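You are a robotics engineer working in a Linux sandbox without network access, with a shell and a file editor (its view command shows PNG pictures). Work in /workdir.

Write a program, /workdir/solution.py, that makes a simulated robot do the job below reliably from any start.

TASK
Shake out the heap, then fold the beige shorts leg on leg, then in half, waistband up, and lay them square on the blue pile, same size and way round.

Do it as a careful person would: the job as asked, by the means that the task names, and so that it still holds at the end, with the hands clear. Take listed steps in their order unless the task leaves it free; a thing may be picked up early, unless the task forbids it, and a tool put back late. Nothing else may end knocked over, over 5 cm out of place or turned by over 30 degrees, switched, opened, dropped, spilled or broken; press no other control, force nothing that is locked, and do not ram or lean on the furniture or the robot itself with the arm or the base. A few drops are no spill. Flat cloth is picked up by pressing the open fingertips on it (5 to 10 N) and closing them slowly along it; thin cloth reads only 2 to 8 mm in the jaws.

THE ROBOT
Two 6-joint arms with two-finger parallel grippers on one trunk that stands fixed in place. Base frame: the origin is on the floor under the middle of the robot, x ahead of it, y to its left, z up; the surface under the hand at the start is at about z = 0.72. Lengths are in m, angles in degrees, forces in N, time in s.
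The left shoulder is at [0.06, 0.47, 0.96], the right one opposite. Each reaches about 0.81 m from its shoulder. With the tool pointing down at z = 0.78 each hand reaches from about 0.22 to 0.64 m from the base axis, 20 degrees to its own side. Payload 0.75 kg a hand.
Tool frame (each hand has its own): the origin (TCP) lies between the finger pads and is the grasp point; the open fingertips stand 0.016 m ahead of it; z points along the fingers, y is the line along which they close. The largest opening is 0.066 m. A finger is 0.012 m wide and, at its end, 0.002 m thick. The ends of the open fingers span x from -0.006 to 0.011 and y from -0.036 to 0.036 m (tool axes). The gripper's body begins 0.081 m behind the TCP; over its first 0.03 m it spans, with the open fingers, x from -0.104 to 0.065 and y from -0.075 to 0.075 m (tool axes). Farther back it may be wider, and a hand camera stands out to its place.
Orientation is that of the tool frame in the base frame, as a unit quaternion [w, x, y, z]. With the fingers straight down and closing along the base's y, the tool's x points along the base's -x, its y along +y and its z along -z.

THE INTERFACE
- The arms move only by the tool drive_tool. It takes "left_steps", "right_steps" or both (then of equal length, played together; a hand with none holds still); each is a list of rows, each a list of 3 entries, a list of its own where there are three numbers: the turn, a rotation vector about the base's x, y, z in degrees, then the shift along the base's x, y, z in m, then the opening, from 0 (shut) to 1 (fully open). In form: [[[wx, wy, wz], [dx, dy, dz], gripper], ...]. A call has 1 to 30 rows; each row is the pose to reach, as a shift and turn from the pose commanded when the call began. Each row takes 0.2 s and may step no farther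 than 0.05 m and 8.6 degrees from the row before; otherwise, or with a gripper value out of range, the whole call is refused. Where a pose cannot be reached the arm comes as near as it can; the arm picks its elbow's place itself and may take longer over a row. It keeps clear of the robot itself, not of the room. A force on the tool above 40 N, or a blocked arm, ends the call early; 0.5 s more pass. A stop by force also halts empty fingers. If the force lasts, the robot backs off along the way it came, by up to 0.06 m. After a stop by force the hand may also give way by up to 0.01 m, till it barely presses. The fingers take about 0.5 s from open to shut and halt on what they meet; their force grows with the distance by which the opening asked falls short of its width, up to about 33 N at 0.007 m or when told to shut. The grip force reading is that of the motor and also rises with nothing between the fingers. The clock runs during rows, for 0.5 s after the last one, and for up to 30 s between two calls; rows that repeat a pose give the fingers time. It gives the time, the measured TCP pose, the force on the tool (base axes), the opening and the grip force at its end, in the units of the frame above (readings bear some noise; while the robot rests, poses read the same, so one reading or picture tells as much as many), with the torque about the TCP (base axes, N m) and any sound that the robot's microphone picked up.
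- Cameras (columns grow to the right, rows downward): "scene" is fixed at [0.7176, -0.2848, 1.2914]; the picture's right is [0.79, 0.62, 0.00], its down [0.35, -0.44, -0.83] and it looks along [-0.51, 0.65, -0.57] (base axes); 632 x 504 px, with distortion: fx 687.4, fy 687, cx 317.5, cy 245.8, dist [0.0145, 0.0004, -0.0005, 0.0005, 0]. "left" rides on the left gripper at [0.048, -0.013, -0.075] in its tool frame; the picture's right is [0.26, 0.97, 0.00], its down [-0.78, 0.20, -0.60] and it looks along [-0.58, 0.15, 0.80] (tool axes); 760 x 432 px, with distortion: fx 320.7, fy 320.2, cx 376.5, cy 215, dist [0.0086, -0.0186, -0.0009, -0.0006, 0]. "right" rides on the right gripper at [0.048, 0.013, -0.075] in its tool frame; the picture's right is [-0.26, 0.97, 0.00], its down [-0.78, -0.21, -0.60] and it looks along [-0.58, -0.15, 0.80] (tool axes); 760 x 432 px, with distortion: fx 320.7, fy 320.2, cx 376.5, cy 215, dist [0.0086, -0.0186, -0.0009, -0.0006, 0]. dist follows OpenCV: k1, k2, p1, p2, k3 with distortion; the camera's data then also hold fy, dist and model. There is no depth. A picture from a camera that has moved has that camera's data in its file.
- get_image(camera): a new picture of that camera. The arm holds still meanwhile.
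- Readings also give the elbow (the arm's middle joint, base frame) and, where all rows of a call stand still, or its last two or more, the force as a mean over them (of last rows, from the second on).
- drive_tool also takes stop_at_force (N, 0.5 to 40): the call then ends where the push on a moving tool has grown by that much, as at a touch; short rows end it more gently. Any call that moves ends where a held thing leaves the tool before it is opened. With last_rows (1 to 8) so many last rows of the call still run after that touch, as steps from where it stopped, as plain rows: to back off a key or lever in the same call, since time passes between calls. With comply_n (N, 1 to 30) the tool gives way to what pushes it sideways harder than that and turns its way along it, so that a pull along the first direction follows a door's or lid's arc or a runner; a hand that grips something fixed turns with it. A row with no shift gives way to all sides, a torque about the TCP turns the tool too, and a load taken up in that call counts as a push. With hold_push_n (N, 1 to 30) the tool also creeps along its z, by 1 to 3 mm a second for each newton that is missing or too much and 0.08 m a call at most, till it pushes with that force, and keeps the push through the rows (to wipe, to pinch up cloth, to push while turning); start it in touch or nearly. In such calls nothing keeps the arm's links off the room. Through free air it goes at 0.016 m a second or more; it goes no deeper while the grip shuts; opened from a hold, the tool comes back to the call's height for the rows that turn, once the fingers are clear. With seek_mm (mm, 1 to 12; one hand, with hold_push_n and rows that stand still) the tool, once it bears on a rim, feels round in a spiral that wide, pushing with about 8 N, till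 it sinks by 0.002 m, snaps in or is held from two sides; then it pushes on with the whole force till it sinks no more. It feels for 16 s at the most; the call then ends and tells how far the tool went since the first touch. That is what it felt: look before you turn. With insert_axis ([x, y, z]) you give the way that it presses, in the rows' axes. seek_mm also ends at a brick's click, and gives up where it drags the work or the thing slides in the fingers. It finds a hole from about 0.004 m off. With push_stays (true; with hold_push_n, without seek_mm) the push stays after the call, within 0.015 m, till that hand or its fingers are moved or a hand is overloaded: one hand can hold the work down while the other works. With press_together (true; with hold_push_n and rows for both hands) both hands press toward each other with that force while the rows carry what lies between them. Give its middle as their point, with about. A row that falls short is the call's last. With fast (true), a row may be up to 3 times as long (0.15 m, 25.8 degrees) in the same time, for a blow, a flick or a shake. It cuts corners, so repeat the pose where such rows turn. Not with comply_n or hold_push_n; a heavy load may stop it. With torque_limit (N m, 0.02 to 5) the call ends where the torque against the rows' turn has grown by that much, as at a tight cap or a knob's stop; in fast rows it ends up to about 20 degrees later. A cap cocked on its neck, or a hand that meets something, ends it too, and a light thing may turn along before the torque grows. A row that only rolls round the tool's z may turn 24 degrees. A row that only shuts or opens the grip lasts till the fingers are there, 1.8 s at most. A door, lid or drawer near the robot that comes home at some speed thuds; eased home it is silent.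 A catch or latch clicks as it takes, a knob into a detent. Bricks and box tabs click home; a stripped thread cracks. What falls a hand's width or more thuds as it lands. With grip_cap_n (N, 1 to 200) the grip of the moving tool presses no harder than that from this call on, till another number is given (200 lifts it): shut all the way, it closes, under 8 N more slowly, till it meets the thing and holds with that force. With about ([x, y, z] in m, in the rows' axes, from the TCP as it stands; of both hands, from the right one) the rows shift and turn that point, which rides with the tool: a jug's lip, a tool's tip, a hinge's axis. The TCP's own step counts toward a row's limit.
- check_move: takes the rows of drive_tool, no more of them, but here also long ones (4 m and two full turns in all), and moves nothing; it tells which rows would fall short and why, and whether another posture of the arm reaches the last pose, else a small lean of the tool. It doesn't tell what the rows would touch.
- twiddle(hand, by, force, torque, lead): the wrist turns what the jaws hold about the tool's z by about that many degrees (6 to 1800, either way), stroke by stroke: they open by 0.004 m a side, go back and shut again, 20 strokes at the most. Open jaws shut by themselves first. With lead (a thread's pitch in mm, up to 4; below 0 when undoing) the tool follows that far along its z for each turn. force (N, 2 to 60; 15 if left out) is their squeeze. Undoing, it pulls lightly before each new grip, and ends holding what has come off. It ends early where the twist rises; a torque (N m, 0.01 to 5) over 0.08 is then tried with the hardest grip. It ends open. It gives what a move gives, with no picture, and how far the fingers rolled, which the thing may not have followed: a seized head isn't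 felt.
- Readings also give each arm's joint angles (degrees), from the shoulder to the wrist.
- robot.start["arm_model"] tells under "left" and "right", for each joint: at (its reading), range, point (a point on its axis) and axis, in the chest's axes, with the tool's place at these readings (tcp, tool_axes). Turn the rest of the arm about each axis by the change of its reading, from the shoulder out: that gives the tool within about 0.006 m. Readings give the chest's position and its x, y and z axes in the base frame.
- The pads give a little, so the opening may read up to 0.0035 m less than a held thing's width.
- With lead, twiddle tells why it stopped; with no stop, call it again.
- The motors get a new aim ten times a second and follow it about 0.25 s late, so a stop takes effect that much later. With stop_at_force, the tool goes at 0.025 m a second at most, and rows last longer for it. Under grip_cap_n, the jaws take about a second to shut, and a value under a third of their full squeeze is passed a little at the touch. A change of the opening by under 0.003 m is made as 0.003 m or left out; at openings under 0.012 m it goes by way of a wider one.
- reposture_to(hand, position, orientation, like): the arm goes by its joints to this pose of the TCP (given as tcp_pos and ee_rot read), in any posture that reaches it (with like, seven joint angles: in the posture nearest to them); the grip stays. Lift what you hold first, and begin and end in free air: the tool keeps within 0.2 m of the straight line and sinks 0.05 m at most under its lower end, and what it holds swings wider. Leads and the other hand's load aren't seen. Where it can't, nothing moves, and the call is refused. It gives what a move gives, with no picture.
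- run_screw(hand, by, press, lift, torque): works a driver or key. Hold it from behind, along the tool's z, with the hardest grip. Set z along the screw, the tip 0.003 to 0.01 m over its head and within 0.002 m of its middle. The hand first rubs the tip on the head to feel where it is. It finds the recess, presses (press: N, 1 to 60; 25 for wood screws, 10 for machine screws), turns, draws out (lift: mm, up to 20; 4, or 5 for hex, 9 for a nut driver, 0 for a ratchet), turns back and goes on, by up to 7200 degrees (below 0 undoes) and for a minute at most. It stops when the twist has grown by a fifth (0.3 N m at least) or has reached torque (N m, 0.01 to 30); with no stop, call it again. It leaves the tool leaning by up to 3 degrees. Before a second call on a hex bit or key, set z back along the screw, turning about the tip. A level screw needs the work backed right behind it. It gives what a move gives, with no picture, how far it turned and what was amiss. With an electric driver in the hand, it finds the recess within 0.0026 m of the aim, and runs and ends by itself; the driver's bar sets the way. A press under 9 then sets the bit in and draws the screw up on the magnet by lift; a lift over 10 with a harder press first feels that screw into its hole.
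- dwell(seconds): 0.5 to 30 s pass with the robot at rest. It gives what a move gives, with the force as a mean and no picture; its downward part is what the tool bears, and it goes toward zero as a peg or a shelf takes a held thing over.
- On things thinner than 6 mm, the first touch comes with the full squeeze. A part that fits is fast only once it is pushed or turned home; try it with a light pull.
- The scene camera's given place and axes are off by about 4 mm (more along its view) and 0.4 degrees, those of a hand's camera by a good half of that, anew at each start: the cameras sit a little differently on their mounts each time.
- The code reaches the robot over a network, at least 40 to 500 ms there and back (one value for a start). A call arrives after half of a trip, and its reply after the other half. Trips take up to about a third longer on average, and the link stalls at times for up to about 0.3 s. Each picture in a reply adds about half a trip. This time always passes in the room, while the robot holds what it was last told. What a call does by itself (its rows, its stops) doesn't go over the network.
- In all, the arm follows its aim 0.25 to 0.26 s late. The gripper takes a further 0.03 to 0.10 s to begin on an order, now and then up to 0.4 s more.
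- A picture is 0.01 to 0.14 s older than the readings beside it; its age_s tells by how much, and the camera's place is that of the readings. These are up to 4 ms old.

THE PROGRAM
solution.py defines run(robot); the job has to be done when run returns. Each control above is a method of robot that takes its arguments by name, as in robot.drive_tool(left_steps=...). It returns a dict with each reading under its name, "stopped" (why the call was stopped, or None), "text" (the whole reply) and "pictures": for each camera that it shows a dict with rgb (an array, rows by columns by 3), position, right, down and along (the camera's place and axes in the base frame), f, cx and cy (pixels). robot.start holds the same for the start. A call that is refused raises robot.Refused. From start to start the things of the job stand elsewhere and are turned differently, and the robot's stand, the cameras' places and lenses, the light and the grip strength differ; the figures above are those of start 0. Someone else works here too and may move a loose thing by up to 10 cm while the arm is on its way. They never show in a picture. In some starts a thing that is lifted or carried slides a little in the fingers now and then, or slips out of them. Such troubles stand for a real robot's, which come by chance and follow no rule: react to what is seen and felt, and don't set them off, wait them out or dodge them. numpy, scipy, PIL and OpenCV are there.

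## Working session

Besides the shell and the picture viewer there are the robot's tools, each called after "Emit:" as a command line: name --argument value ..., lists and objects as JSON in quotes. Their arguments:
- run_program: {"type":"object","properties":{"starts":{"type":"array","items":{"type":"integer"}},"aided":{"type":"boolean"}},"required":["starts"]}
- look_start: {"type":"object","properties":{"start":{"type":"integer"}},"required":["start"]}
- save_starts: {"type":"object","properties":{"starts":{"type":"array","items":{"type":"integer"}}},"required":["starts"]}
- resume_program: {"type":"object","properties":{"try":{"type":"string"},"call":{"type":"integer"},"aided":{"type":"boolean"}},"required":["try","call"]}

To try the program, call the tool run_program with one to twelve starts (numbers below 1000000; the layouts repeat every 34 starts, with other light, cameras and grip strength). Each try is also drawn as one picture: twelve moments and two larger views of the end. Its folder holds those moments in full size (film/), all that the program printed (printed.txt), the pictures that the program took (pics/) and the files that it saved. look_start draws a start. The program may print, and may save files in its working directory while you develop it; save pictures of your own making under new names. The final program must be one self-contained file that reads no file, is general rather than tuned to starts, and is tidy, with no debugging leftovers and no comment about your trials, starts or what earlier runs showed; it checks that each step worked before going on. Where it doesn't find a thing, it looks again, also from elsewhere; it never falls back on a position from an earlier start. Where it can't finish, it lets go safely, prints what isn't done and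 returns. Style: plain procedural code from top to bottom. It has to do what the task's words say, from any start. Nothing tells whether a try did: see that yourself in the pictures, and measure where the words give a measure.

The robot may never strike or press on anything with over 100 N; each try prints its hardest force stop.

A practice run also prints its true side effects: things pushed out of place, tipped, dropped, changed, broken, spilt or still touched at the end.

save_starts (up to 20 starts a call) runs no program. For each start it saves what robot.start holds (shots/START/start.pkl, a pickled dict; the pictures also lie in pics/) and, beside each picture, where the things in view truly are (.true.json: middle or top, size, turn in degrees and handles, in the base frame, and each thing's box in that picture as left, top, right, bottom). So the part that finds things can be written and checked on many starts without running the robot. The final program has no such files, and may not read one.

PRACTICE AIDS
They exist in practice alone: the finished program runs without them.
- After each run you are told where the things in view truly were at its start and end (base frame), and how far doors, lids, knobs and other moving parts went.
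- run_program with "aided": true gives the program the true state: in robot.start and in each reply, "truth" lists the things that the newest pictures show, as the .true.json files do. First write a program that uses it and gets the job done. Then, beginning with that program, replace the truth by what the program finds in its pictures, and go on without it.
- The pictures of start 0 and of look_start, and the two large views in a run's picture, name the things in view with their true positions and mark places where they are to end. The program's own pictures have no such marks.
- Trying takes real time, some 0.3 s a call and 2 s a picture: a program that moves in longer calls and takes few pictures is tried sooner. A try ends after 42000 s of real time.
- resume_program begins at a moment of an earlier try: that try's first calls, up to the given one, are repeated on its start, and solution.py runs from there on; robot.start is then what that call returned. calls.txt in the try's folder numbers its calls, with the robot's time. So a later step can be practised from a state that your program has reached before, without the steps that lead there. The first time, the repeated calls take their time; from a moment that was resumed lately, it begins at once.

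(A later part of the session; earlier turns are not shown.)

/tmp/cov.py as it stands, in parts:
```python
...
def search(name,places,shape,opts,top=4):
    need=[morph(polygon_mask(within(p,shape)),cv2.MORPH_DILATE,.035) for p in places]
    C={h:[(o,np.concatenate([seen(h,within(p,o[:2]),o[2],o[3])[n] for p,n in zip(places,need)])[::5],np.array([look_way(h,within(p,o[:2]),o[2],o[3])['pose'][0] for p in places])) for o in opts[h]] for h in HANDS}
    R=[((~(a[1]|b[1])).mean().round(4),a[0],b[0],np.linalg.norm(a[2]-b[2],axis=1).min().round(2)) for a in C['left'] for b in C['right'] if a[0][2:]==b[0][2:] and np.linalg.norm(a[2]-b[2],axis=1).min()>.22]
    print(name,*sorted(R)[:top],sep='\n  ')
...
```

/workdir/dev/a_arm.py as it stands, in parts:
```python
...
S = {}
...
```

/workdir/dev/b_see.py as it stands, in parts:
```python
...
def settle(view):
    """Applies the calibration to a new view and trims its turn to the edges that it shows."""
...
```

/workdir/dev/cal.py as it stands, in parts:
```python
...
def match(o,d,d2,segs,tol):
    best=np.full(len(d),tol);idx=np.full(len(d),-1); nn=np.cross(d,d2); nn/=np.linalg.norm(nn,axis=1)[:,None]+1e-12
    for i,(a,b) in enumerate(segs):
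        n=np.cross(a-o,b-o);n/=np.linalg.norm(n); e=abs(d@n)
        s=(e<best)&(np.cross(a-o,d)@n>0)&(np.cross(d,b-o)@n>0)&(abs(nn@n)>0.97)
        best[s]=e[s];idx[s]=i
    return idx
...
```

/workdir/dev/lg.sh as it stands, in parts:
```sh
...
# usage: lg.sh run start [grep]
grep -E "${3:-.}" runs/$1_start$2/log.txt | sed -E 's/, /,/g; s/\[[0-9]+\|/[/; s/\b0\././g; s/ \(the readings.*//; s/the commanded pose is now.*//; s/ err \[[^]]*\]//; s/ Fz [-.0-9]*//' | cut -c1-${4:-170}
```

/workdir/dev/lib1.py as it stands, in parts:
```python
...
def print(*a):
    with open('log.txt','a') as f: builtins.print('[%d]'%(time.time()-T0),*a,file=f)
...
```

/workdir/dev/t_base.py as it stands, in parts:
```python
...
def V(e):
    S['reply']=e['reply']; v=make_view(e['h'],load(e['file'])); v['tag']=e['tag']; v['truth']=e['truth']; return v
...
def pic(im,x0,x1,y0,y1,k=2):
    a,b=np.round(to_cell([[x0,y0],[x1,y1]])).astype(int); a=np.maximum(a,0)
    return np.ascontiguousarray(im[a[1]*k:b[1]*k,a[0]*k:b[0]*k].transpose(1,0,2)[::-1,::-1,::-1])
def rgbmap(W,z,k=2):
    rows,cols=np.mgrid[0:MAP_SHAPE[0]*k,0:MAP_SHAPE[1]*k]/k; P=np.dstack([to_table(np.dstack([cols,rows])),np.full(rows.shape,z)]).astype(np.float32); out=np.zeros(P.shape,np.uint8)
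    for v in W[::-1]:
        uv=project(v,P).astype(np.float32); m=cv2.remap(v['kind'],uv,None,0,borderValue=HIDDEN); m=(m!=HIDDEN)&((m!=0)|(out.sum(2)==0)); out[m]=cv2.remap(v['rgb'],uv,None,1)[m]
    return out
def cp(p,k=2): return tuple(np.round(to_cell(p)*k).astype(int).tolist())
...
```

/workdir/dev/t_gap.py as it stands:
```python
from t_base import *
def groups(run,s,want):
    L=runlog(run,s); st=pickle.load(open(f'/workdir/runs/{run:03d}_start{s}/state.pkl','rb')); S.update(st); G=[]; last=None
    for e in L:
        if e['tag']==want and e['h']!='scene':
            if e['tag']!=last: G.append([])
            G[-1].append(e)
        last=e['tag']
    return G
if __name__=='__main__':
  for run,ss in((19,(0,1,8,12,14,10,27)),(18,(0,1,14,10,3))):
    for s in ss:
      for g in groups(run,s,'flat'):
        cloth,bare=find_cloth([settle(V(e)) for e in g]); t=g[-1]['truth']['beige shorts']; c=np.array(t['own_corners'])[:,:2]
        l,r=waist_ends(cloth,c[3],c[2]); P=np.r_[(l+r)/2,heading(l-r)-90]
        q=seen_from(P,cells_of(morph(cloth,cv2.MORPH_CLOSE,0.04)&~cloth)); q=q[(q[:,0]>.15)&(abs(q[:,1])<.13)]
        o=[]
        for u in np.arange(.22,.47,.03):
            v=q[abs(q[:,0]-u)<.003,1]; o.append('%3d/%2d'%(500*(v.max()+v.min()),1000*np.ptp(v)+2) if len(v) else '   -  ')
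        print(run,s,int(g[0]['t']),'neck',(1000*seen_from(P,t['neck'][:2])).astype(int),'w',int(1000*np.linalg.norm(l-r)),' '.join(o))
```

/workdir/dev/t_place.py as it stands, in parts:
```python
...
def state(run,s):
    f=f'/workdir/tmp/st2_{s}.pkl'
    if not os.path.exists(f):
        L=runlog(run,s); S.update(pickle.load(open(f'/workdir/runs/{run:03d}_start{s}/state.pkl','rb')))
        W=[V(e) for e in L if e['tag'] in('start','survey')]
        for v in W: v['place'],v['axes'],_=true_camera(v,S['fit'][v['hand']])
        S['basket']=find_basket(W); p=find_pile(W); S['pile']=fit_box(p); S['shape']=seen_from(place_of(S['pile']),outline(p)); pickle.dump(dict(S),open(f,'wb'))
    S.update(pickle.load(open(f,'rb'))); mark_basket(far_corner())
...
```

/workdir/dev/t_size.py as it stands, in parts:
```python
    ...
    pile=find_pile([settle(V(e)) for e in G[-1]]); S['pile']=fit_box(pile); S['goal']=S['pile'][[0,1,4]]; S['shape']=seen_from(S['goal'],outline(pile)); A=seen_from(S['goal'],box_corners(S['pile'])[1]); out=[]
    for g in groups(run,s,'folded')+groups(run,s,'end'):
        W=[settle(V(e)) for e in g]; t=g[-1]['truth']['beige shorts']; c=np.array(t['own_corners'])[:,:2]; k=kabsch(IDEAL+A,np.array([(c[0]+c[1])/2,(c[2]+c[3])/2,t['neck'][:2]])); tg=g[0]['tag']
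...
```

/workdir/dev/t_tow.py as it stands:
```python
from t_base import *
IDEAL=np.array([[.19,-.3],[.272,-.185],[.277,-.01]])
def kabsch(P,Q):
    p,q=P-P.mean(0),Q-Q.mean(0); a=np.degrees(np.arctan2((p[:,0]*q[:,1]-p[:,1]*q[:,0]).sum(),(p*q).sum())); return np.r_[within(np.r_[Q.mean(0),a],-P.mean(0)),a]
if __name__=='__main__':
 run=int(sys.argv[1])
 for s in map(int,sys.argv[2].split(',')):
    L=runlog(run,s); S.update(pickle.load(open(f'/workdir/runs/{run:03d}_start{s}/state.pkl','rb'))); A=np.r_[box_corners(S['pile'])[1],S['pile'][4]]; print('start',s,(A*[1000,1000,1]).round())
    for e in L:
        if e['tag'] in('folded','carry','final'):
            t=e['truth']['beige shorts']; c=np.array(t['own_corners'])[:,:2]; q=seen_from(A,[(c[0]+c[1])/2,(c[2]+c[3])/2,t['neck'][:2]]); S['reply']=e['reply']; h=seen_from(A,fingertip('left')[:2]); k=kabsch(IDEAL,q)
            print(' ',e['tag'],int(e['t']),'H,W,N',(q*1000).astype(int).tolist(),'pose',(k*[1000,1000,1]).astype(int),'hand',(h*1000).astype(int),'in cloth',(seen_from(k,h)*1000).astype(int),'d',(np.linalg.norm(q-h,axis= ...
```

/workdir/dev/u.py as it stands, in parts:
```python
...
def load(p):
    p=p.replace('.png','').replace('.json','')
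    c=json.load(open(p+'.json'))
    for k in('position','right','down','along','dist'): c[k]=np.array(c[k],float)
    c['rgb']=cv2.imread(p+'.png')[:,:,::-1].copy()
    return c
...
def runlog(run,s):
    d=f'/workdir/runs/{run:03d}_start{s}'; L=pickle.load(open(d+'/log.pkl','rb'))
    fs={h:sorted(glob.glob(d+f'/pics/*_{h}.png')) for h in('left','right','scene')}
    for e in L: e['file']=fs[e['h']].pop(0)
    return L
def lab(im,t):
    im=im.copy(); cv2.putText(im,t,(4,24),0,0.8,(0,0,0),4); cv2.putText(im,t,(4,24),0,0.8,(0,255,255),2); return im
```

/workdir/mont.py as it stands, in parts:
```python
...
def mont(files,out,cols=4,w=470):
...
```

```bash
cd /workdir; for s in 243 240 247 242 248 252 253 254 259 262 264 271; do echo "== $s L$((s%34))"; grep -E '] (PASS|RESULT|REGRIP|stacked|flat|misfit|folded|VISION|no tool|STOPPED|REFUSED)' runs/030_start$s/log.txt | sed -E 's/^\[[0-9]+\|([0-9]+)\.[0-9]\]/\1/; s/flat \[[^]]*\] \[[^]]*\]/flat/; s/(stacked \[[^]]*\] [0-9.]+).*/\1/' | cut -c1-90 | tr '\n' ';'; echo; done
```

```text
== 243 L5
31 PASS 0;78 STOPPED stopped in row 6 (right hand): the force on the tool passed its limit at 40 N (;108 flat 0.37 0.956;138 flat 0.368 0.967;167 flat 0.37 0.969;220 misfit 0.014;267 folded [0.444, 0.038, -15.0] grip [-0.097, 0.086] 0.032;267 REGRIP;276 stacked [-0.001, -0.329, 3.251] 0.312;314 stacked [0.009, -0.006, 5.314] 0.024;314 RESULT None;
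== 240 L2
28 PASS 0;71 STOPPED stopped in row 6 (right hand): the force on the tool passed its limit at 40 N (;100 flat 0.373 0.934;128 flat 0.384 0.961;181 misfit 0.013;225 folded [0.451, 0.054, -21.0] grip [-0.103, 0.108] 0.025;249 stacked [-0.009, 0.001, 0.66] 0.011;249 RESULT None;
== 247 L9
27 PASS 0;98 flat 0.376 0.953;126 flat 0.376 0.964;143 no tool {'left': array([0.568, 0.003])};178 misfit 0.014;193 STOPPED stopped in row 5 (left hand): the held thing left the tool; the commanded pose;194 STOPPED stopped in row 1 (left hand): the held thing left the tool; the commanded pose;213 folded [0.492, 0.072, -14.0] grip [-0.098, 0.101] 0.021;213 REGRIP;222 stacked [0.03, -0.351, -23.462] 0.416;259 stacked [0.008, -0.003, 1.652] 0.012;259 RESULT None;
== 242 L4
27 PASS 0;94 flat 0.368 0.908;123 flat 0.373 0.916;169 misfit 0.016;198 folded [0.468, 0.093, -20.0] grip [-0.105, 0.111] 0.02;198 REGRIP;207 stacked [0.074, -0.367, -20.182] 0.424;243 stacked [-0.001, -0.004, 0.074] 0.004;243 RESULT None;
== 248 L10
32 PASS 0;102 flat 0.368 0.956;133 flat 0.372 0.964;189 misfit 0.016;251 folded [0.481, 0.128, -14.0] grip [-0.089, 0.098] 0.019;251 REGRIP;261 stacked [0.062, -0.338, -12.0] 0.369;300 stacked [-0.002, -0.005, -0.2] 0.005;300 RESULT None;
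== 252 L14
28 PASS 0;65 STOPPED stopped in row 6 (right hand): the force on the tool passed its limit at 40 N (;94 flat 0.38 0.958;122 flat 0.37 0.971;171 misfit 0.022;202 folded [0.479, 0.141, -31.0] grip [-0.106, 0.115] 0.019;228 stacked [0.003, -0.006, -0.178] 0.006;228 RESULT None;
== 253 L15
26 PASS 0;88 flat 0.352 0.937;113 flat 0.391 0.97;164 misfit 0.02;176 STOPPED stopped in row 3 (left hand): the held thing left the tool; the commanded pose;194 folded [0.482, 0.204, -42.0] grip [-0.101, 0.11] 0.022;194 REGRIP;202 stacked [0.028, -0.362, -60.778] 0.542;234 stacked [0.01, -0.002, 0.054] 0.009;234 RESULT None;
== 254 L16
35 PASS 0;116 flat 0.375 0.918;147 flat 0.388 0.955;201 misfit 0.012;235 folded [0.491, 0.198, -41.0] grip [-0.104, 0.11] 0.023;235 REGRIP;245 stacked [0.004, -0.379, -51.724] 0.533;287 stacked [0.01, -0.003, 0.584] 0.011;287 RESULT None;
== 259 L21
26 PASS 0;111 flat 0.342 0.894;137 flat 0.379 0.936;187 misfit 0.018;230 folded [0.466, 0.239, -34.0] grip [-0.096, 0.078] 0.042;230 no tool {'right': array([0.317, 0.255])};246 PASS 1;253 VISION WRONG [0.293, 0.006];285 VISION WRONG [0.272, 0.072];312 VISION WRONG [0.245, 0.072];358 PASS 2;365 VISION WRONG [0.314, 0.027];374 STOPPED stopped in row 3 (left hand): the held thing left the tool; the commanded pose;403 VISION WRONG [0.297, 0.084];431 VISION WRONG [0.267, 0.084];476 PASS 3;483 VISION WRONG [0.315, 0.025];506 VISION WRONG [0.306, 0.092];533 VISION WRONG [0.277, 0.093];560 VISION WRONG [0.391, -0.011];593 flat 0.406 0.382;593 PASS 4;598 VISION WRONG [0.265, 0.224];620 VISION WRONG [0.246, 0.238];
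== 262 L24
30 PASS 0;101 flat 0.377 0.925;109 flat 0.377 0.925;159 misfit 0.02;191 folded [0.484, 0.104, -31.0] grip [-0.118, 0.131] 0.02;191 REGRIP;200 stacked [0.013, -0.377, -33.494] 0.476;239 stacked [0.005, -0.002, 1.104] 0.008;239 RESULT None;
== 264 L26
27 PASS 0;113 flat 0.369 0.948;138 flat 0.362 0.96;164 flat 0.376 0.959;209 misfit 0.016;237 folded [0.451, 0.127, -25.0] grip [-0.092, 0.091] 0.059;262 folded [0.449, 0.111, -26.0] grip [-0.1, 0.09] 0.07;277 PASS 1;284 VISION WRONG [0.298, -0.03];310 VISION WRONG [0.293, 0.038];334 VISION WRONG [0.263, 0.043];379 PASS 2;386 VISION WRONG [0.331, -0.004];395 STOPPED stopped in row 5 (left hand): the held thing left the tool; the commanded pose;409 VISION WRONG [0.323, 0.053];435 VISION WRONG [0.311, -0.024];466 flat 0.411 0.457;466 PASS 3;471 VISION WRONG [0.26, 0.177];496 VISION WRONG [0.353, 0.012];528 flat 0.377 0.434;528 PASS 4;533 VISION WRONG [0.263, 0.146];556 VISION WRONG [0.251, 0.164];581 VISION WRONG [0.385, 0.124];614 flat 0.356 0.474;614 PASS 5;619 VISION WRONG [0.248, 0.132];
== 271 L33
29 PASS 0;70 STOPPED stopped in row 2 (right hand): the held thing left the tool; the commanded pose;95 flat 0.372 0.884;123 flat 0.378 0.902;169 misfit 0.014;199 folded [0.482, 0.213, -38.0] grip [-0.096, 0.102] 0.02;223 stacked [0.003, -0.003, 1.737] 0.008;223 RESULT None;
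```

```bash
cd /workdir/dev; python3 t_size.py 30 243,240,247,242,248,252,253,254,262,271 6 300 2>&1 | cut -c1-330
```

```text
Traceback (most recent call last):
  File "/workdir/dev/t_size.py", line 11, in <module>
    guess=S['goal']; p=find_shape(W,guess,guess[:2],.3); m=blobs(morph((cloth_evidence(W,.772)>0)&box_mask(S['pile'],.05),cv2.MORPH_OPEN,.004))[0]; q=seen_from(S['goal'],outline(m)); b=g[-1]['truth'].get('folded blue shorts'); B=np.r_[b['centre'][:2],b['yaw']+90]; Q=seen_from(B,np.array(t['corners'])[:,:2])
                                                           ~~~~~~~~~~~~~~~~~~~~~~~~~~~~~~~~~~~~~~~~~~~~~~~~~~~~~~~~~~~~~~~~~~~~~~~~~~~~~~~~~~~~^^^
IndexError: list index out of range
```

```bash
cd /workdir/dev; sed -i "s/for g in groups(run,s,'folded')+groups(run,s,'end'):/for g in (groups(run,s,'folded') if 'E' not in sys.argv else [])+groups(run,s,'end')[-1:]:/" t_size.py; python3 t_size.py 30 243,240,247,242,248,252,253,254,262,271 5 380 E 2>&1 | cut -c1-330
```

```text
243 E out n,r,f,l [-11,-6,-10,-13] true [-30,-8,-4,4]
240 E out n,r,f,l [20,-9,-11,-9] true [10,-17,-2,-2]
247 E out n,r,f,l [-13,-11,-11,-12] true [-18,-18,9,-1]
242 E out n,r,f,l [6,-4,-13,-13] true [-4,-25,-3,-3]
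248 E out n,r,f,l [4,-8,-9,-9] true [-8,-10,3,-7]
252 E out n,r,f,l [-3,-6,-11,-12] true [-6,-19,-1,-9]
253 E out n,r,f,l [-13,-9,-11,-13] true [-16,-1,6,7]
254 E out n,r,f,l [-11,-8,-12,-13] true [-20,11,4,3]
262 E out n,r,f,l [-11,-9,-11,-13] true [-17,-2,-12,-4]
271 E out n,r,f,l [-1,-6,-11,-10] true [-3,0,1,1]
```

View /workdir/tmp/a.png

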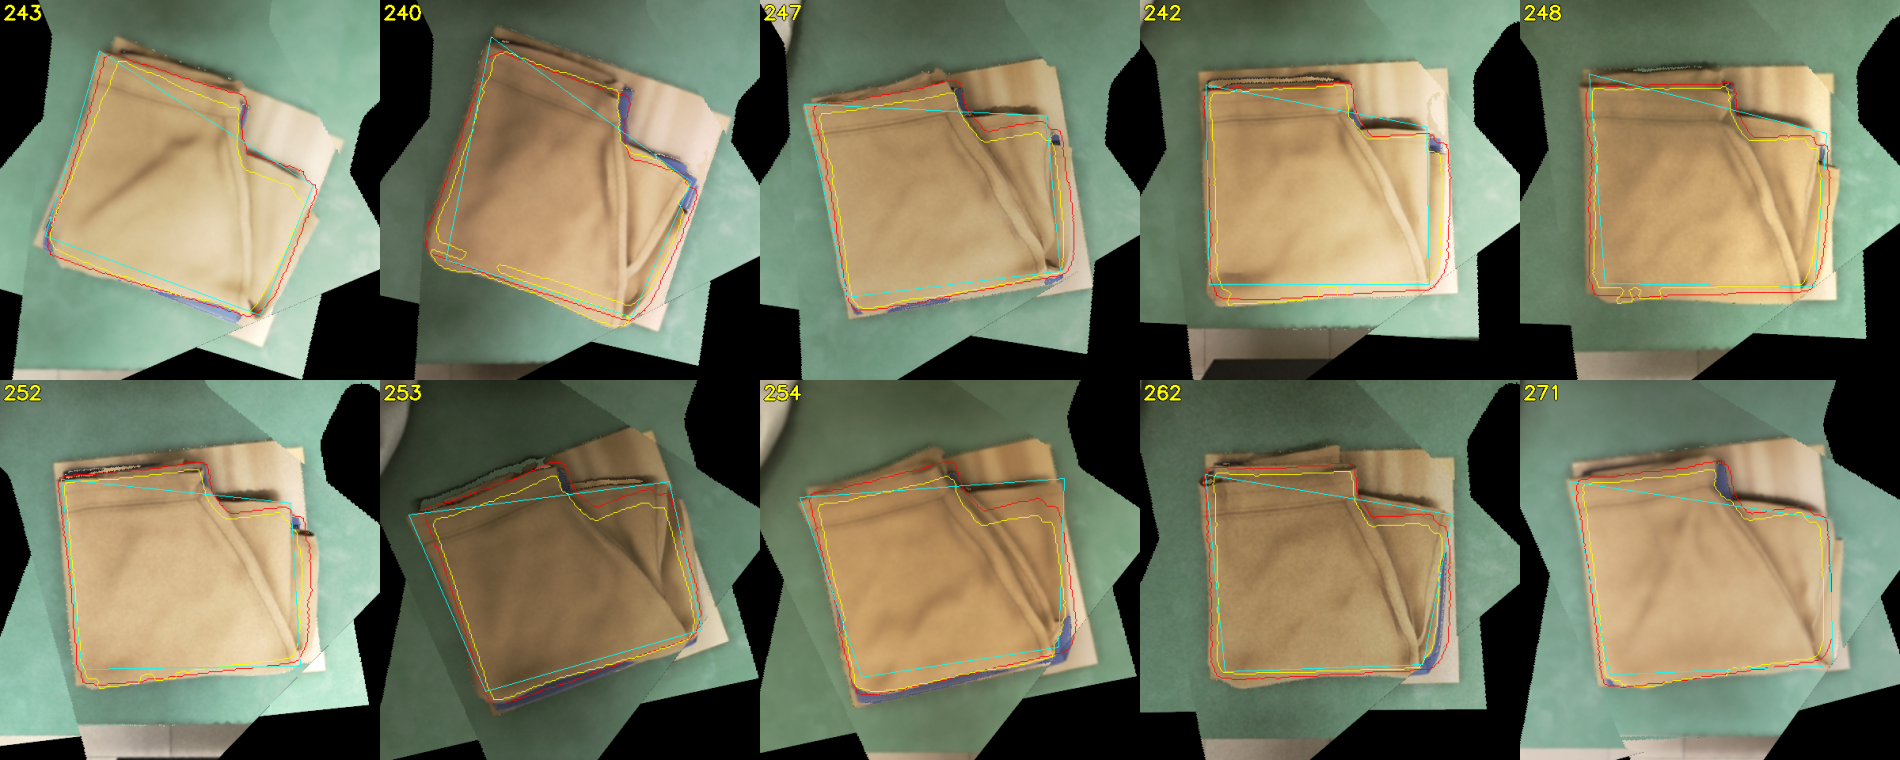

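```bash
cd /workdir/dev; cat t_top.py; for s in 259 264 243; do echo == $s; awk -F'[|\\]]' '($2>160 && $2<280)' ../runs/030_start$s/log.txt | grep -E '\] (doubled|bites|shut|lift|span|place|along|folded|no tool|hung|over|track)' | sed -E 's/^\[[0-9]+\|([0-9]+)\.[0-9]\]/\1/; s/ err .* w / w /' | cut -c1-170; done; python3 t_top.py 30 259,264,243 doubled,folded 0.28,0.33 4 470
```

```text
from t_base import *
run=int(sys.argv[1]); want=sys.argv[3].split(','); box=list(map(float,sys.argv[4].split(','))); ims=[]
for s in map(int,sys.argv[2].split(',')):
    L=runlog(run,s); S['fit']=pickle.load(open(f'/workdir/runs/{run:03d}_start{s}/state.pkl','rb'))['fit']; groups=[]; last=None
    for e in L:
        if e['tag'] in want and e['h']!='scene':
            if e['tag']!=last: groups.append([])
            groups[-1].append(e)
        last=e['tag']
    for g in groups:
        W=[settle(V(e)) for e in g]; z=0.77 if g[0]['tag'] in('end','pile','check') else 0.726; im=rgbmap(W,z); t=g[-1]['truth'].get('beige shorts'); c=np.array(t['centre'][:2])
        if z>.75: c=np.array(g[-1]['truth']['pile board']['centre'][:2])
        for i,p in enumerate(t['own_corners']): cv2.circle(im,cp(p),4,[(255,255,0),(0,255,255),(255,0,0),(255,0,255)][i],1)
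        ims.append(lab(cv2.resize(pic(np.pad(im,((0,200),(0,200),(0,0))),max(c[0]-box[0],.08),max(c[0]-box[0],.08)+2*box[0],c[1]-box[1],c[1]+box[1]),(int(box[1]*2000),int(box[0]*2000))),'%d %s %.0f'%(s,g[0]['tag'],g[0]['t'])))
mont(ims,'/workdir/tmp/a.png',int(sys.argv[5]),int(sys.argv[6]))
== 259
166 shut left [0.569, 0.11, 0.742] w 7.3 g 21.8
167 lift left [0.56, 0.117, 0.76] w 6.2 g 17.6
173 hung left [0.3, 0.232, 1.177] w 6.2 g 14.4
173 hung right [0.348, -0.158, 1.176] w 5.5 g 11.3
173 span 0.414 0.393
177 place [0.56, 0.1, 97.0]
187 along [0.008, 0.001, 0.0]
187 doubled [0.554, 0.096, 93.018] [[-0.017, 0.0], [0.017, 0.272]] true [[0.18, 0.186], [0.209, 0.27], [-0.264, 0.177], [-0.258, 0.184], [-0.269, 0.01]]
187 bites [([0.509, 0.076], (-53, 8)), ([0.327, 0.101], (23, 32))]
192 track [0.0, 0.0] 0.989
192 track [0.0, 0.0] 0.999
199 shut left [0.501, 0.074, 0.743] w 3.7 g 12.2
199 shut right [0.333, 0.095, 0.743] w 6.8 g 18.9
201 lift left [0.494, 0.081, 0.762] w 3.5 g 11.9
201 lift right [0.326, 0.091, 0.765] w 6.4 g 17.4
213 shut left [0.494, 0.073, 0.743] w 6.6 g 18.9
214 lift left [0.487, 0.082, 0.761] w 6.2 g 18.7
221 hung left [0.59, 0.244, 1.167] w 6.2 g 18.1
221 hung right [0.496, 0.104, 1.146] w 6.2 g 17.3
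221 span 0.17 0.16
225 over left [0.427, 0.355, 0.753] w 6.2 g 17.8
225 over right [0.332, 0.214, 0.778] w 6.2 g 16.9
225 place [0.46, 0.4, -35.0]
230 folded [0.466, 0.239, -34.0] grip [-0.096, 0.078] 0.042
230 no tool {'right': array([0.317, 0.255])}
256 track [-24.0, 14.0] 0.82
262 shut left [0.311, 0.01, 0.748] w 7.0 g 15.0
264 lift left [0.307, 0.018, 0.771] w 6.4 g 11.9
== 264
168 track [0.0, 0.0] 0.993
174 shut right [0.327, 0.035, 0.738] w 8.5 g 22.6
175 lift right [0.323, 0.028, 0.758] w 8.2 g 22.3
188 shut left [0.56, 0.021, 0.743] w 4.6 g 31.4
190 lift left [0.552, 0.026, 0.761] w 4.9 g 14.8
196 hung left [0.302, 0.179, 1.165] w 4.6 g 14.0
196 hung right [0.395, -0.198, 1.18] w 5.5 g 13.0
196 span 0.416 0.388
199 place [0.58, 0.09, 103.0]
209 along [0.012, 0.003, 0.0]
209 doubled [0.584, 0.089, 100.509] [[-0.017, 0.0], [0.017, 0.276]] true [[0.195, 0.248], [0.214, 0.271], [-0.259, 0.172], [-0.266, 0.187], [-0.272, 0.004]]
209 bites [([0.551, 0.066], (-21, 20)), ([0.354, 0.064], (21, 36))]
215 track [2.0, 0.0] 0.981
215 track [-2.0, -2.0] 0.997
221 shut left [0.548, 0.066, 0.744] w 4.6 g 30.4
221 shut right [0.35, 0.061, 0.741] w 8.8 g 29.9
223 lift left [0.54, 0.07, 0.763] w 4.9 g 15.7
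223 lift right [0.347, 0.056, 0.764] w 9.0 g 13.0
228 hung left [0.58, 0.163, 1.168] w 4.9 g 15.5
228 hung right [0.494, -0.013, 1.171] w 8.6 g 11.9
228 span 0.201 0.186
232 over left [0.404, 0.25, 0.754] w 4.9 g 15.4
232 over right [0.312, 0.067, 0.758] w 8.6 g 12.2
232 place [0.415, 0.28, -25.0]
237 folded [0.451, 0.127, -25.0] grip [-0.092, 0.091] 0.059
246 shut right [0.316, 0.109, 0.74] w 8.1 g 10.3
248 lift right [0.319, 0.096, 0.756] w 4.4 g 14.8
253 hung left [0.577, 0.149, 1.172] w 4.8 g 14.8
253 hung right [0.499, -0.012, 1.161] w 4.3 g 13.8
253 span 0.179 0.17
257 over left [0.395, 0.237, 0.754] w 4.9 g 15.4
257 over right [0.32, 0.071, 0.755] w 4.3 g 14.5
257 place [0.415, 0.28, -25.0]
262 folded [0.449, 0.111, -26.0] grip [-0.1, 0.09] 0.07
== 243
172 track [0.0, 0.0] 0.995
180 shut right [0.335, 0.028, 0.738] w 7.2 g 22.5
182 lift right [0.331, 0.019, 0.76] w 6.5 g 20.3
197 shut left [0.552, -0.003, 0.735] w 7.2 g 15.8
198 lift left [0.547, 0.006, 0.753] w 6.5 g 13.3
205 hung left [0.31, 0.118, 1.174] w 6.1 g 12.2
205 hung right [0.417, -0.254, 1.183] w 5.3 g 15.9
205 span 0.411 0.386
208 place [0.59, 0.04, 106.0]
220 along [0.008, 0.003, 0.0]
220 doubled [0.594, 0.037, 104.278] [[-0.017, -0.002], [0.017, 0.268]] true [[0.212, 0.262], [0.211, 0.26], [-0.256, 0.18], [-0.258, 0.177], [-0.273, 0.013]]
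220 bites [([0.558, 0.01], (-34, 32)), ([0.375, -0.002], (14, 36))]
226 track [4.0, 4.0] 0.981
226 track [0.0, 0.0] 0.997
234 shut left [0.551, 0.012, 0.737] w 3.4 g 32.8
234 shut right [0.371, -0.003, 0.741] w 8.0 g 22.9
236 lift left [0.544, 0.018, 0.755] w 3.8 g 14.9
236 lift right [0.368, -0.008, 0.769] w 7.6 g 21.0
250 shut left [0.538, 0.004, 0.737] w 8.4 g 5.3
252 lift left [0.533, 0.014, 0.754] w 5.7 g 15.7
257 hung left [0.561, 0.093, 1.163] w 5.7 g 16.0
257 hung right [0.513, -0.075, 1.17] w 6.8 g 19.7
257 span 0.178 0.165
261 over left [0.371, 0.148, 0.751] w 5.7 g 15.4
261 over right [0.326, -0.025, 0.754] w 6.8 g 19.5
261 place [0.385, 0.19, -15.0]
267 folded [0.444, 0.038, -15.0] grip [-0.097, 0.086] 0.032
```

View /workdir/tmp/a.png

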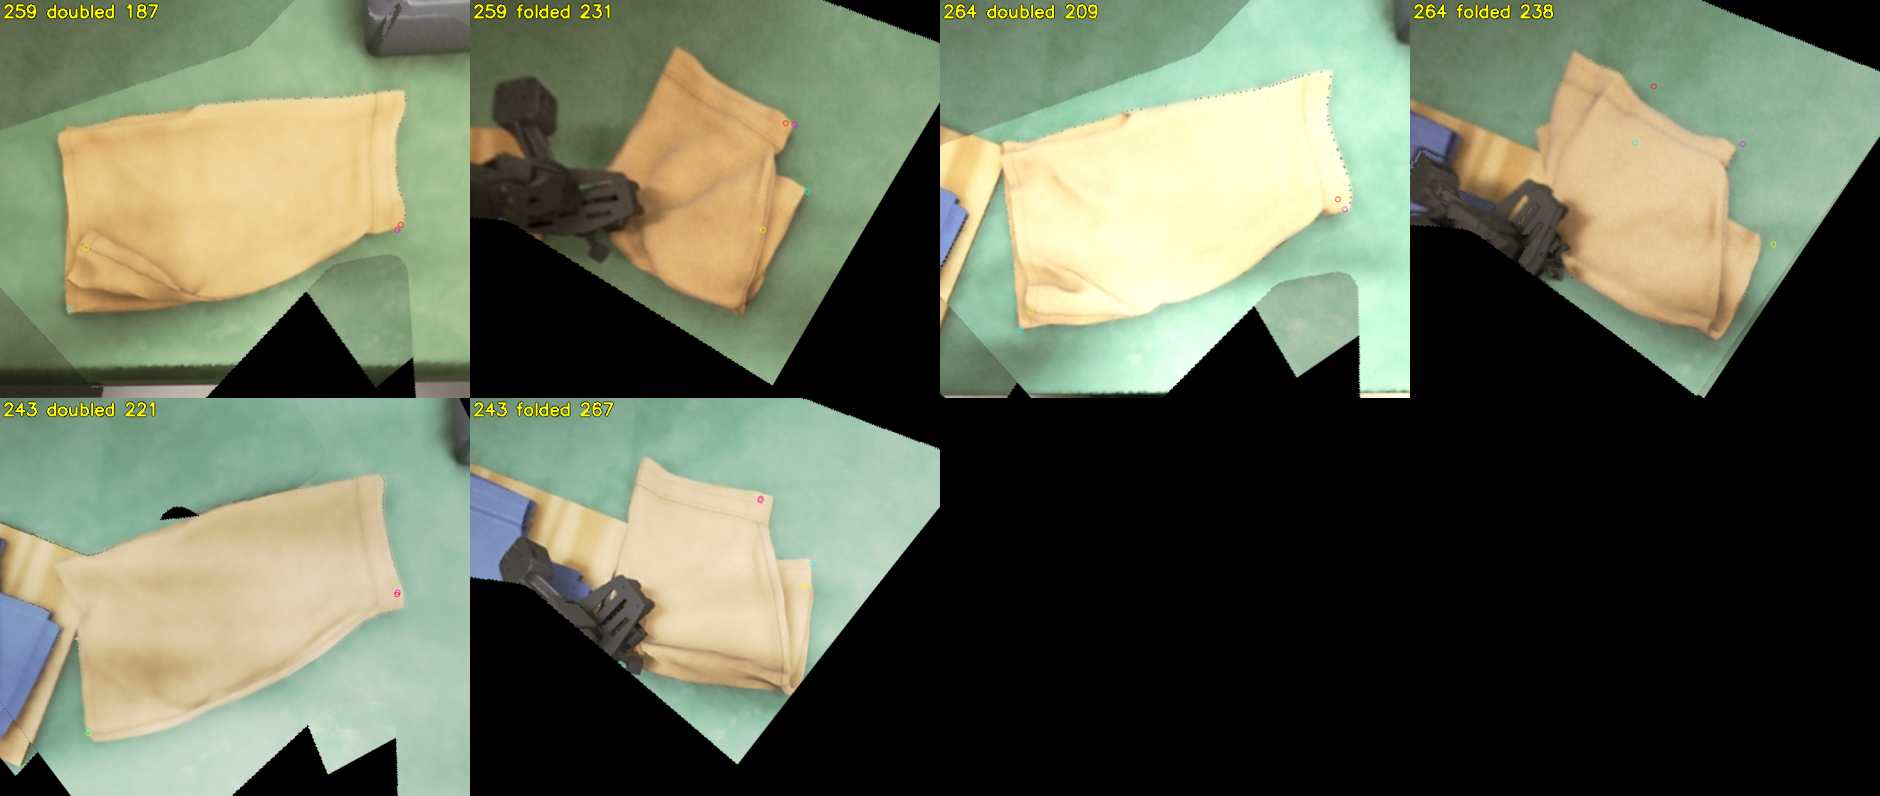

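```bash
cd /workdir/dev; cat > t_lb3.py <<'EOF'
import re,glob,sys,pickle,numpy as np
rows=[]
for d in sorted(sum((glob.glob('/workdir/runs/%s_start*'%r) for r in sys.argv[1].split(',')),[])):
    L=open(d+'/log.txt').read().split('\n'); P=pickle.load(open(d+'/log.pkl','rb')); cur=None
    for l in L:
        m=re.match(r'\[\d+\|([\d.]+)\] (\w+) ?(.*)',l)
        if not m: continue
        t,k,r=float(m[1]),m[2],m[3]
        if k=='bites': cur=dict(d=d[-12:].split('/')[-1],L=[],R=[],b=eval(r),t=t,F=[])
        if cur is None: continue
        if k in('shut','lift'):
            w=float(re.search(r' w (\S+)',r)[1]); g=float(re.search(r' g (\S+)',r)[1]); cur['L' if r.startswith('left') else 'R'].append((w,g))
        if k=='press' and r.startswith('left'): cur['F'].append(float(re.search(r'Fz (\S+)',r)[1]))
        if k=='folded':
            e=min((e for e in P if e['tag']=='folded'),key=lambda e:abs(e['t']-t)); c=np.array(e['truth']['beige shorts']['own_corners'])[:,:2]
            g=eval(re.search(r'grip (\[.*?\])',r)[1]); cur.update(mis=float(r.split()[-1]),hem=np.linalg.norm(c[0]-c[1]),W=np.linalg.norm(c[2]-c[3]),grip=g); rows.append(cur); cur=None
for c in sorted(rows,key=lambda c:c['L'][-1][0]):
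    print(c['d'].replace('_start',':').ljust(8),'L',' '.join('%.1f/%.1f'%(a[0],b[0]) for a,b in zip(c['L'][::2],c['L'][1::2])).ljust(32),'R %.1f'%c['R'][-1][0],c['b'][0][1],'Fz',c['F'],'mis %.0f hem %.0f W %.0f'%(c['mis']*1000,c['hem']*1000,c['W']*1000),c['grip'])
EOF
python3 t_lb3.py 027,028,029,030
```

```text
028:206  L 4.4/4.7                          R 6.5 (-29, 24) Fz [11.9] mis 20 hem 101 W 30 [-0.107, 0.104]
030:240  L 4.4/4.8                          R 6.7 (-31, 28) Fz [13.0] mis 25 hem 43 W 18 [-0.103, 0.108]
030:248  L 3.0/3.4 4.6/4.9                  R 5.3 (-18, 16) Fz [12.2, 13.4] mis 19 hem 53 W 23 [-0.089, 0.098]
030:264  L 4.6/4.9                          R 9.0 (-21, 20) Fz [11.9] mis 59 hem 207 W 132 [-0.092, 0.091]
028:224  L 4.3/5.0                          R 5.9 (-20, 16) Fz [11.7] mis 23 hem 41 W 29 [-0.1, 0.103]
029:17   L 5.0/5.0                          R 6.0 (-24, 24) Fz [13.3] mis 17 hem 40 W 28 [-0.098, 0.098]
030:271  L 4.6/5.0                          R 6.9 (-23, 12) Fz [13.3] mis 20 hem 44 W 12 [-0.096, 0.102]
030:253  L 7.0/5.1                          R 5.7 (-22, 8) Fz [12.2] mis 22 hem 37 W 24 [-0.101, 0.11]
027:181  L 8.4/3.8 6.5/5.5                  R 6.0 (-25, 12) Fz [11.4, 10.9] mis 24 hem 66 W 25 [-0.082, 0.092]
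028:206  L 5.2/5.5                          R 7.0 (-25, 28) Fz [13.0] mis 24 hem 72 W 25 [-0.111, 0.097]
029:6    L 3.4/3.2 6.1/5.5                  R 7.4 (-35, 8) Fz [11.8, 11.1] mis 28 hem 143 W 29 [-0.096, 0.079]
030:242  L 5.0/5.5                          R 6.6 (0, 20) Fz [12.4] mis 20 hem 38 W 8 [-0.105, 0.111]
028:207  L 5.9/5.6                          R 6.5 (-18, 20) Fz [12.3] mis 17 hem 70 W 15 [-0.099, 0.106]
029:12   L 5.7/5.7                          R 5.9 (-18, 20) Fz [12.8] mis 19 hem 51 W 11 [-0.098, 0.106]
029:2    L 3.2/3.5 4.9/4.6 5.7/5.7          R 7.3 (-28, 32) Fz [13.3, 12.3, 12.6] mis 16 hem 55 W 38 [-0.088, 0.08]
030:243  L 3.4/3.8 8.4/5.7                  R 7.6 (-34, 32) Fz [12.1, 14.2] mis 32 hem 34 W 2 [-0.097, 0.086]
030:262  L 7.5/5.7                          R 6.3 (-11, 20) Fz [11.9] mis 20 hem 40 W 17 [-0.118, 0.131]
027:200  L 2.9/3.2 5.0/5.8                  R 7.6 (-12, 16) Fz [12.2, 10.5] mis 14 hem 46 W 12 [-0.086, 0.099]
028:233  L 3.6/4.0 5.0/5.8                  R 7.6 (-14, 12) Fz [11.6, 11.4] mis 21 hem 27 W 37 [-0.082, 0.102]
027:195  L 6.2/5.9                          R 7.4 (-14, 12) Fz [10.4] mis 20 hem 50 W 8 [-0.111, 0.102]
028:211  L 5.7/6.0                          R 8.4 (-11, 16) Fz [12.0] mis 23 hem 87 W 20 [-0.112, 0.097]
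028:217  L 6.1/6.1                          R 8.5 (-22, 20) Fz [12.8] mis 16 hem 36 W 15 [-0.1, 0.108]
027:189  L 8.1/6.2                          R 6.2 (-12, 16) Fz [13.0] mis 28 hem 49 W 28 [-0.1, 0.108]
028:205  L 7.7/6.2                          R 6.5 (-4, 12) Fz [13.4] mis 28 hem 44 W 15 [-0.109, 0.107]
030:254  L 6.0/6.2                          R 9.1 (-21, 16) Fz [13.0] mis 23 hem 58 W 39 [-0.104, 0.11]
030:259  L 3.7/3.5 6.6/6.2                  R 6.4 (-53, 8) Fz [11.7, 11.3] mis 42 hem 82 W 12 [-0.096, 0.078]
028:226  L 3.9/4.2 6.6/6.3                  R 6.0 (-31, 20) Fz [13.4, 11.8] mis 18 hem 49 W 19 [-0.082, 0.088]
030:247  L 6.9/6.5                          R 6.2 (-23, 20) Fz [11.8] mis 21 hem 47 W 13 [-0.098, 0.101]
027:202  L 7.2/6.6                          R 6.0 (-11, 16) Fz [12.0] mis 38 hem 77 W 35 [-0.096, 0.105]
027:193  L 7.7/6.7                          R 7.2 (-1, 16) Fz [11.4] mis 21 hem 42 W 24 [-0.105, 0.117]
028:221  L 4.4/3.5 7.1/6.9                  R 8.5 (-26, 24) Fz [13.2, 10.8] mis 13 hem 27 W 43 [-0.087, 0.093]
029:5    L 4.0/4.0 7.6/6.9                  R 9.0 (-36, 28) Fz [13.0, 12.5] mis 30 hem 86 W 44 [-0.098, 0.069]
030:252  L 9.0/6.9                          R 6.1 (-2, 12) Fz [13.0] mis 19 hem 56 W 7 [-0.106, 0.115]
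027:198  L 7.6/7.3                          R 7.6 (-1, 16) Fz [12.6] mis 20 hem 35 W 15 [-0.1, 0.117]
028:204  L 7.3/7.3                          R 7.0 (10, 12) Fz [12.6] mis 18 hem 84 W 29 [-0.109, 0.111]
028:221  L 7.6/7.4                          R 6.2 (-14, 20) Fz [13.6] mis 16 hem 58 W 32 [-0.101, 0.095]
029:8    L 8.0/7.6                          R 6.8 (-13, 16) Fz [12.6] mis 34 hem 60 W 11 [-0.098, 0.105]
029:5    L 8.4/8.8                          R 8.2 (-36, 24) Fz [13.3] mis 48 hem 176 W 178 [-0.096, 0.082]
027:188  L 4.0/4.2 8.6/9.0                  R 6.9 (-10, 20) Fz [12.2, 11.0] mis 17 hem 33 W 21 [-0.092, 0.111]
```

```bash
cd /workdir/dev; cat > t_one.py <<'EOF'
from t_base import *
run=int(sys.argv[1]); want=sys.argv[3].split(','); box=list(map(float,sys.argv[4].split(','))); ims=[]
for s in map(int,sys.argv[2].split(',')):
    L=runlog(run,s); S['fit']=pickle.load(open(f'/workdir/runs/{run:03d}_start{s}/state.pkl','rb'))['fit']
    for e in L:
        if e['tag'] not in want or e['h']=='scene' or len(sys.argv)>7 and not float(sys.argv[7])<e['t']<float(sys.argv[8]): continue
        W=[settle(V(e))]; im=rgbmap(W,.73); t=e['truth'].get('beige shorts'); c=np.array(t['centre'][:2])
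        for i,p in enumerate(t['own_corners']): cv2.circle(im,cp(p),4,[(255,255,0),(0,255,255),(255,0,0),(255,0,255)][i],1)
        ims.append(lab(cv2.resize(pic(np.pad(im,((0,200),(0,200),(0,0))),max(c[0]-box[0],.08),max(c[0]-box[0],.08)+2*box[0],c[1]-box[1],c[1]+box[1]),(int(box[1]*2000),int(box[0]*2000))),'%d %s %.0f'%(s,e['tag'],e['t'])))
mont(ims,'/workdir/tmp/a.png',int(sys.argv[5]),int(sys.argv[6]))
EOF
python3 t_one.py 30 264,259 folded,heap 0.26,0.28 4 480 200 290; grep -A1 '] folded' ../runs/030_start264/log.txt | grep TRUTH | cut -c1-250
```

```text
[1522|237.8]   TRUTH folded [[0.423, -0.006, 0.722], [0.526, 0.173, 0.721], [0.61, 0.139, 0.725], [0.549, 0.022, 0.731]] neck [0.637, 0.176, 0.748] top 0.769 open 0.32  [[0.277, 0.038, 0.726], [0.421, -0.021, 0.722], [0.667, 0.232, 0.739], [0.418, 0.
[1860|262.8]   TRUTH folded [[0.41, -0.035, 0.726], [0.553, 0.159, 0.721], [0.632, 0.133, 0.725], [0.551, 0.008, 0.731]] neck [0.637, 0.163, 0.754] top 0.764 open 0.34  [[0.267, 0.026, 0.723], [0.407, -0.047, 0.735], [0.673, 0.223, 0.739], [0.427, 0.
```

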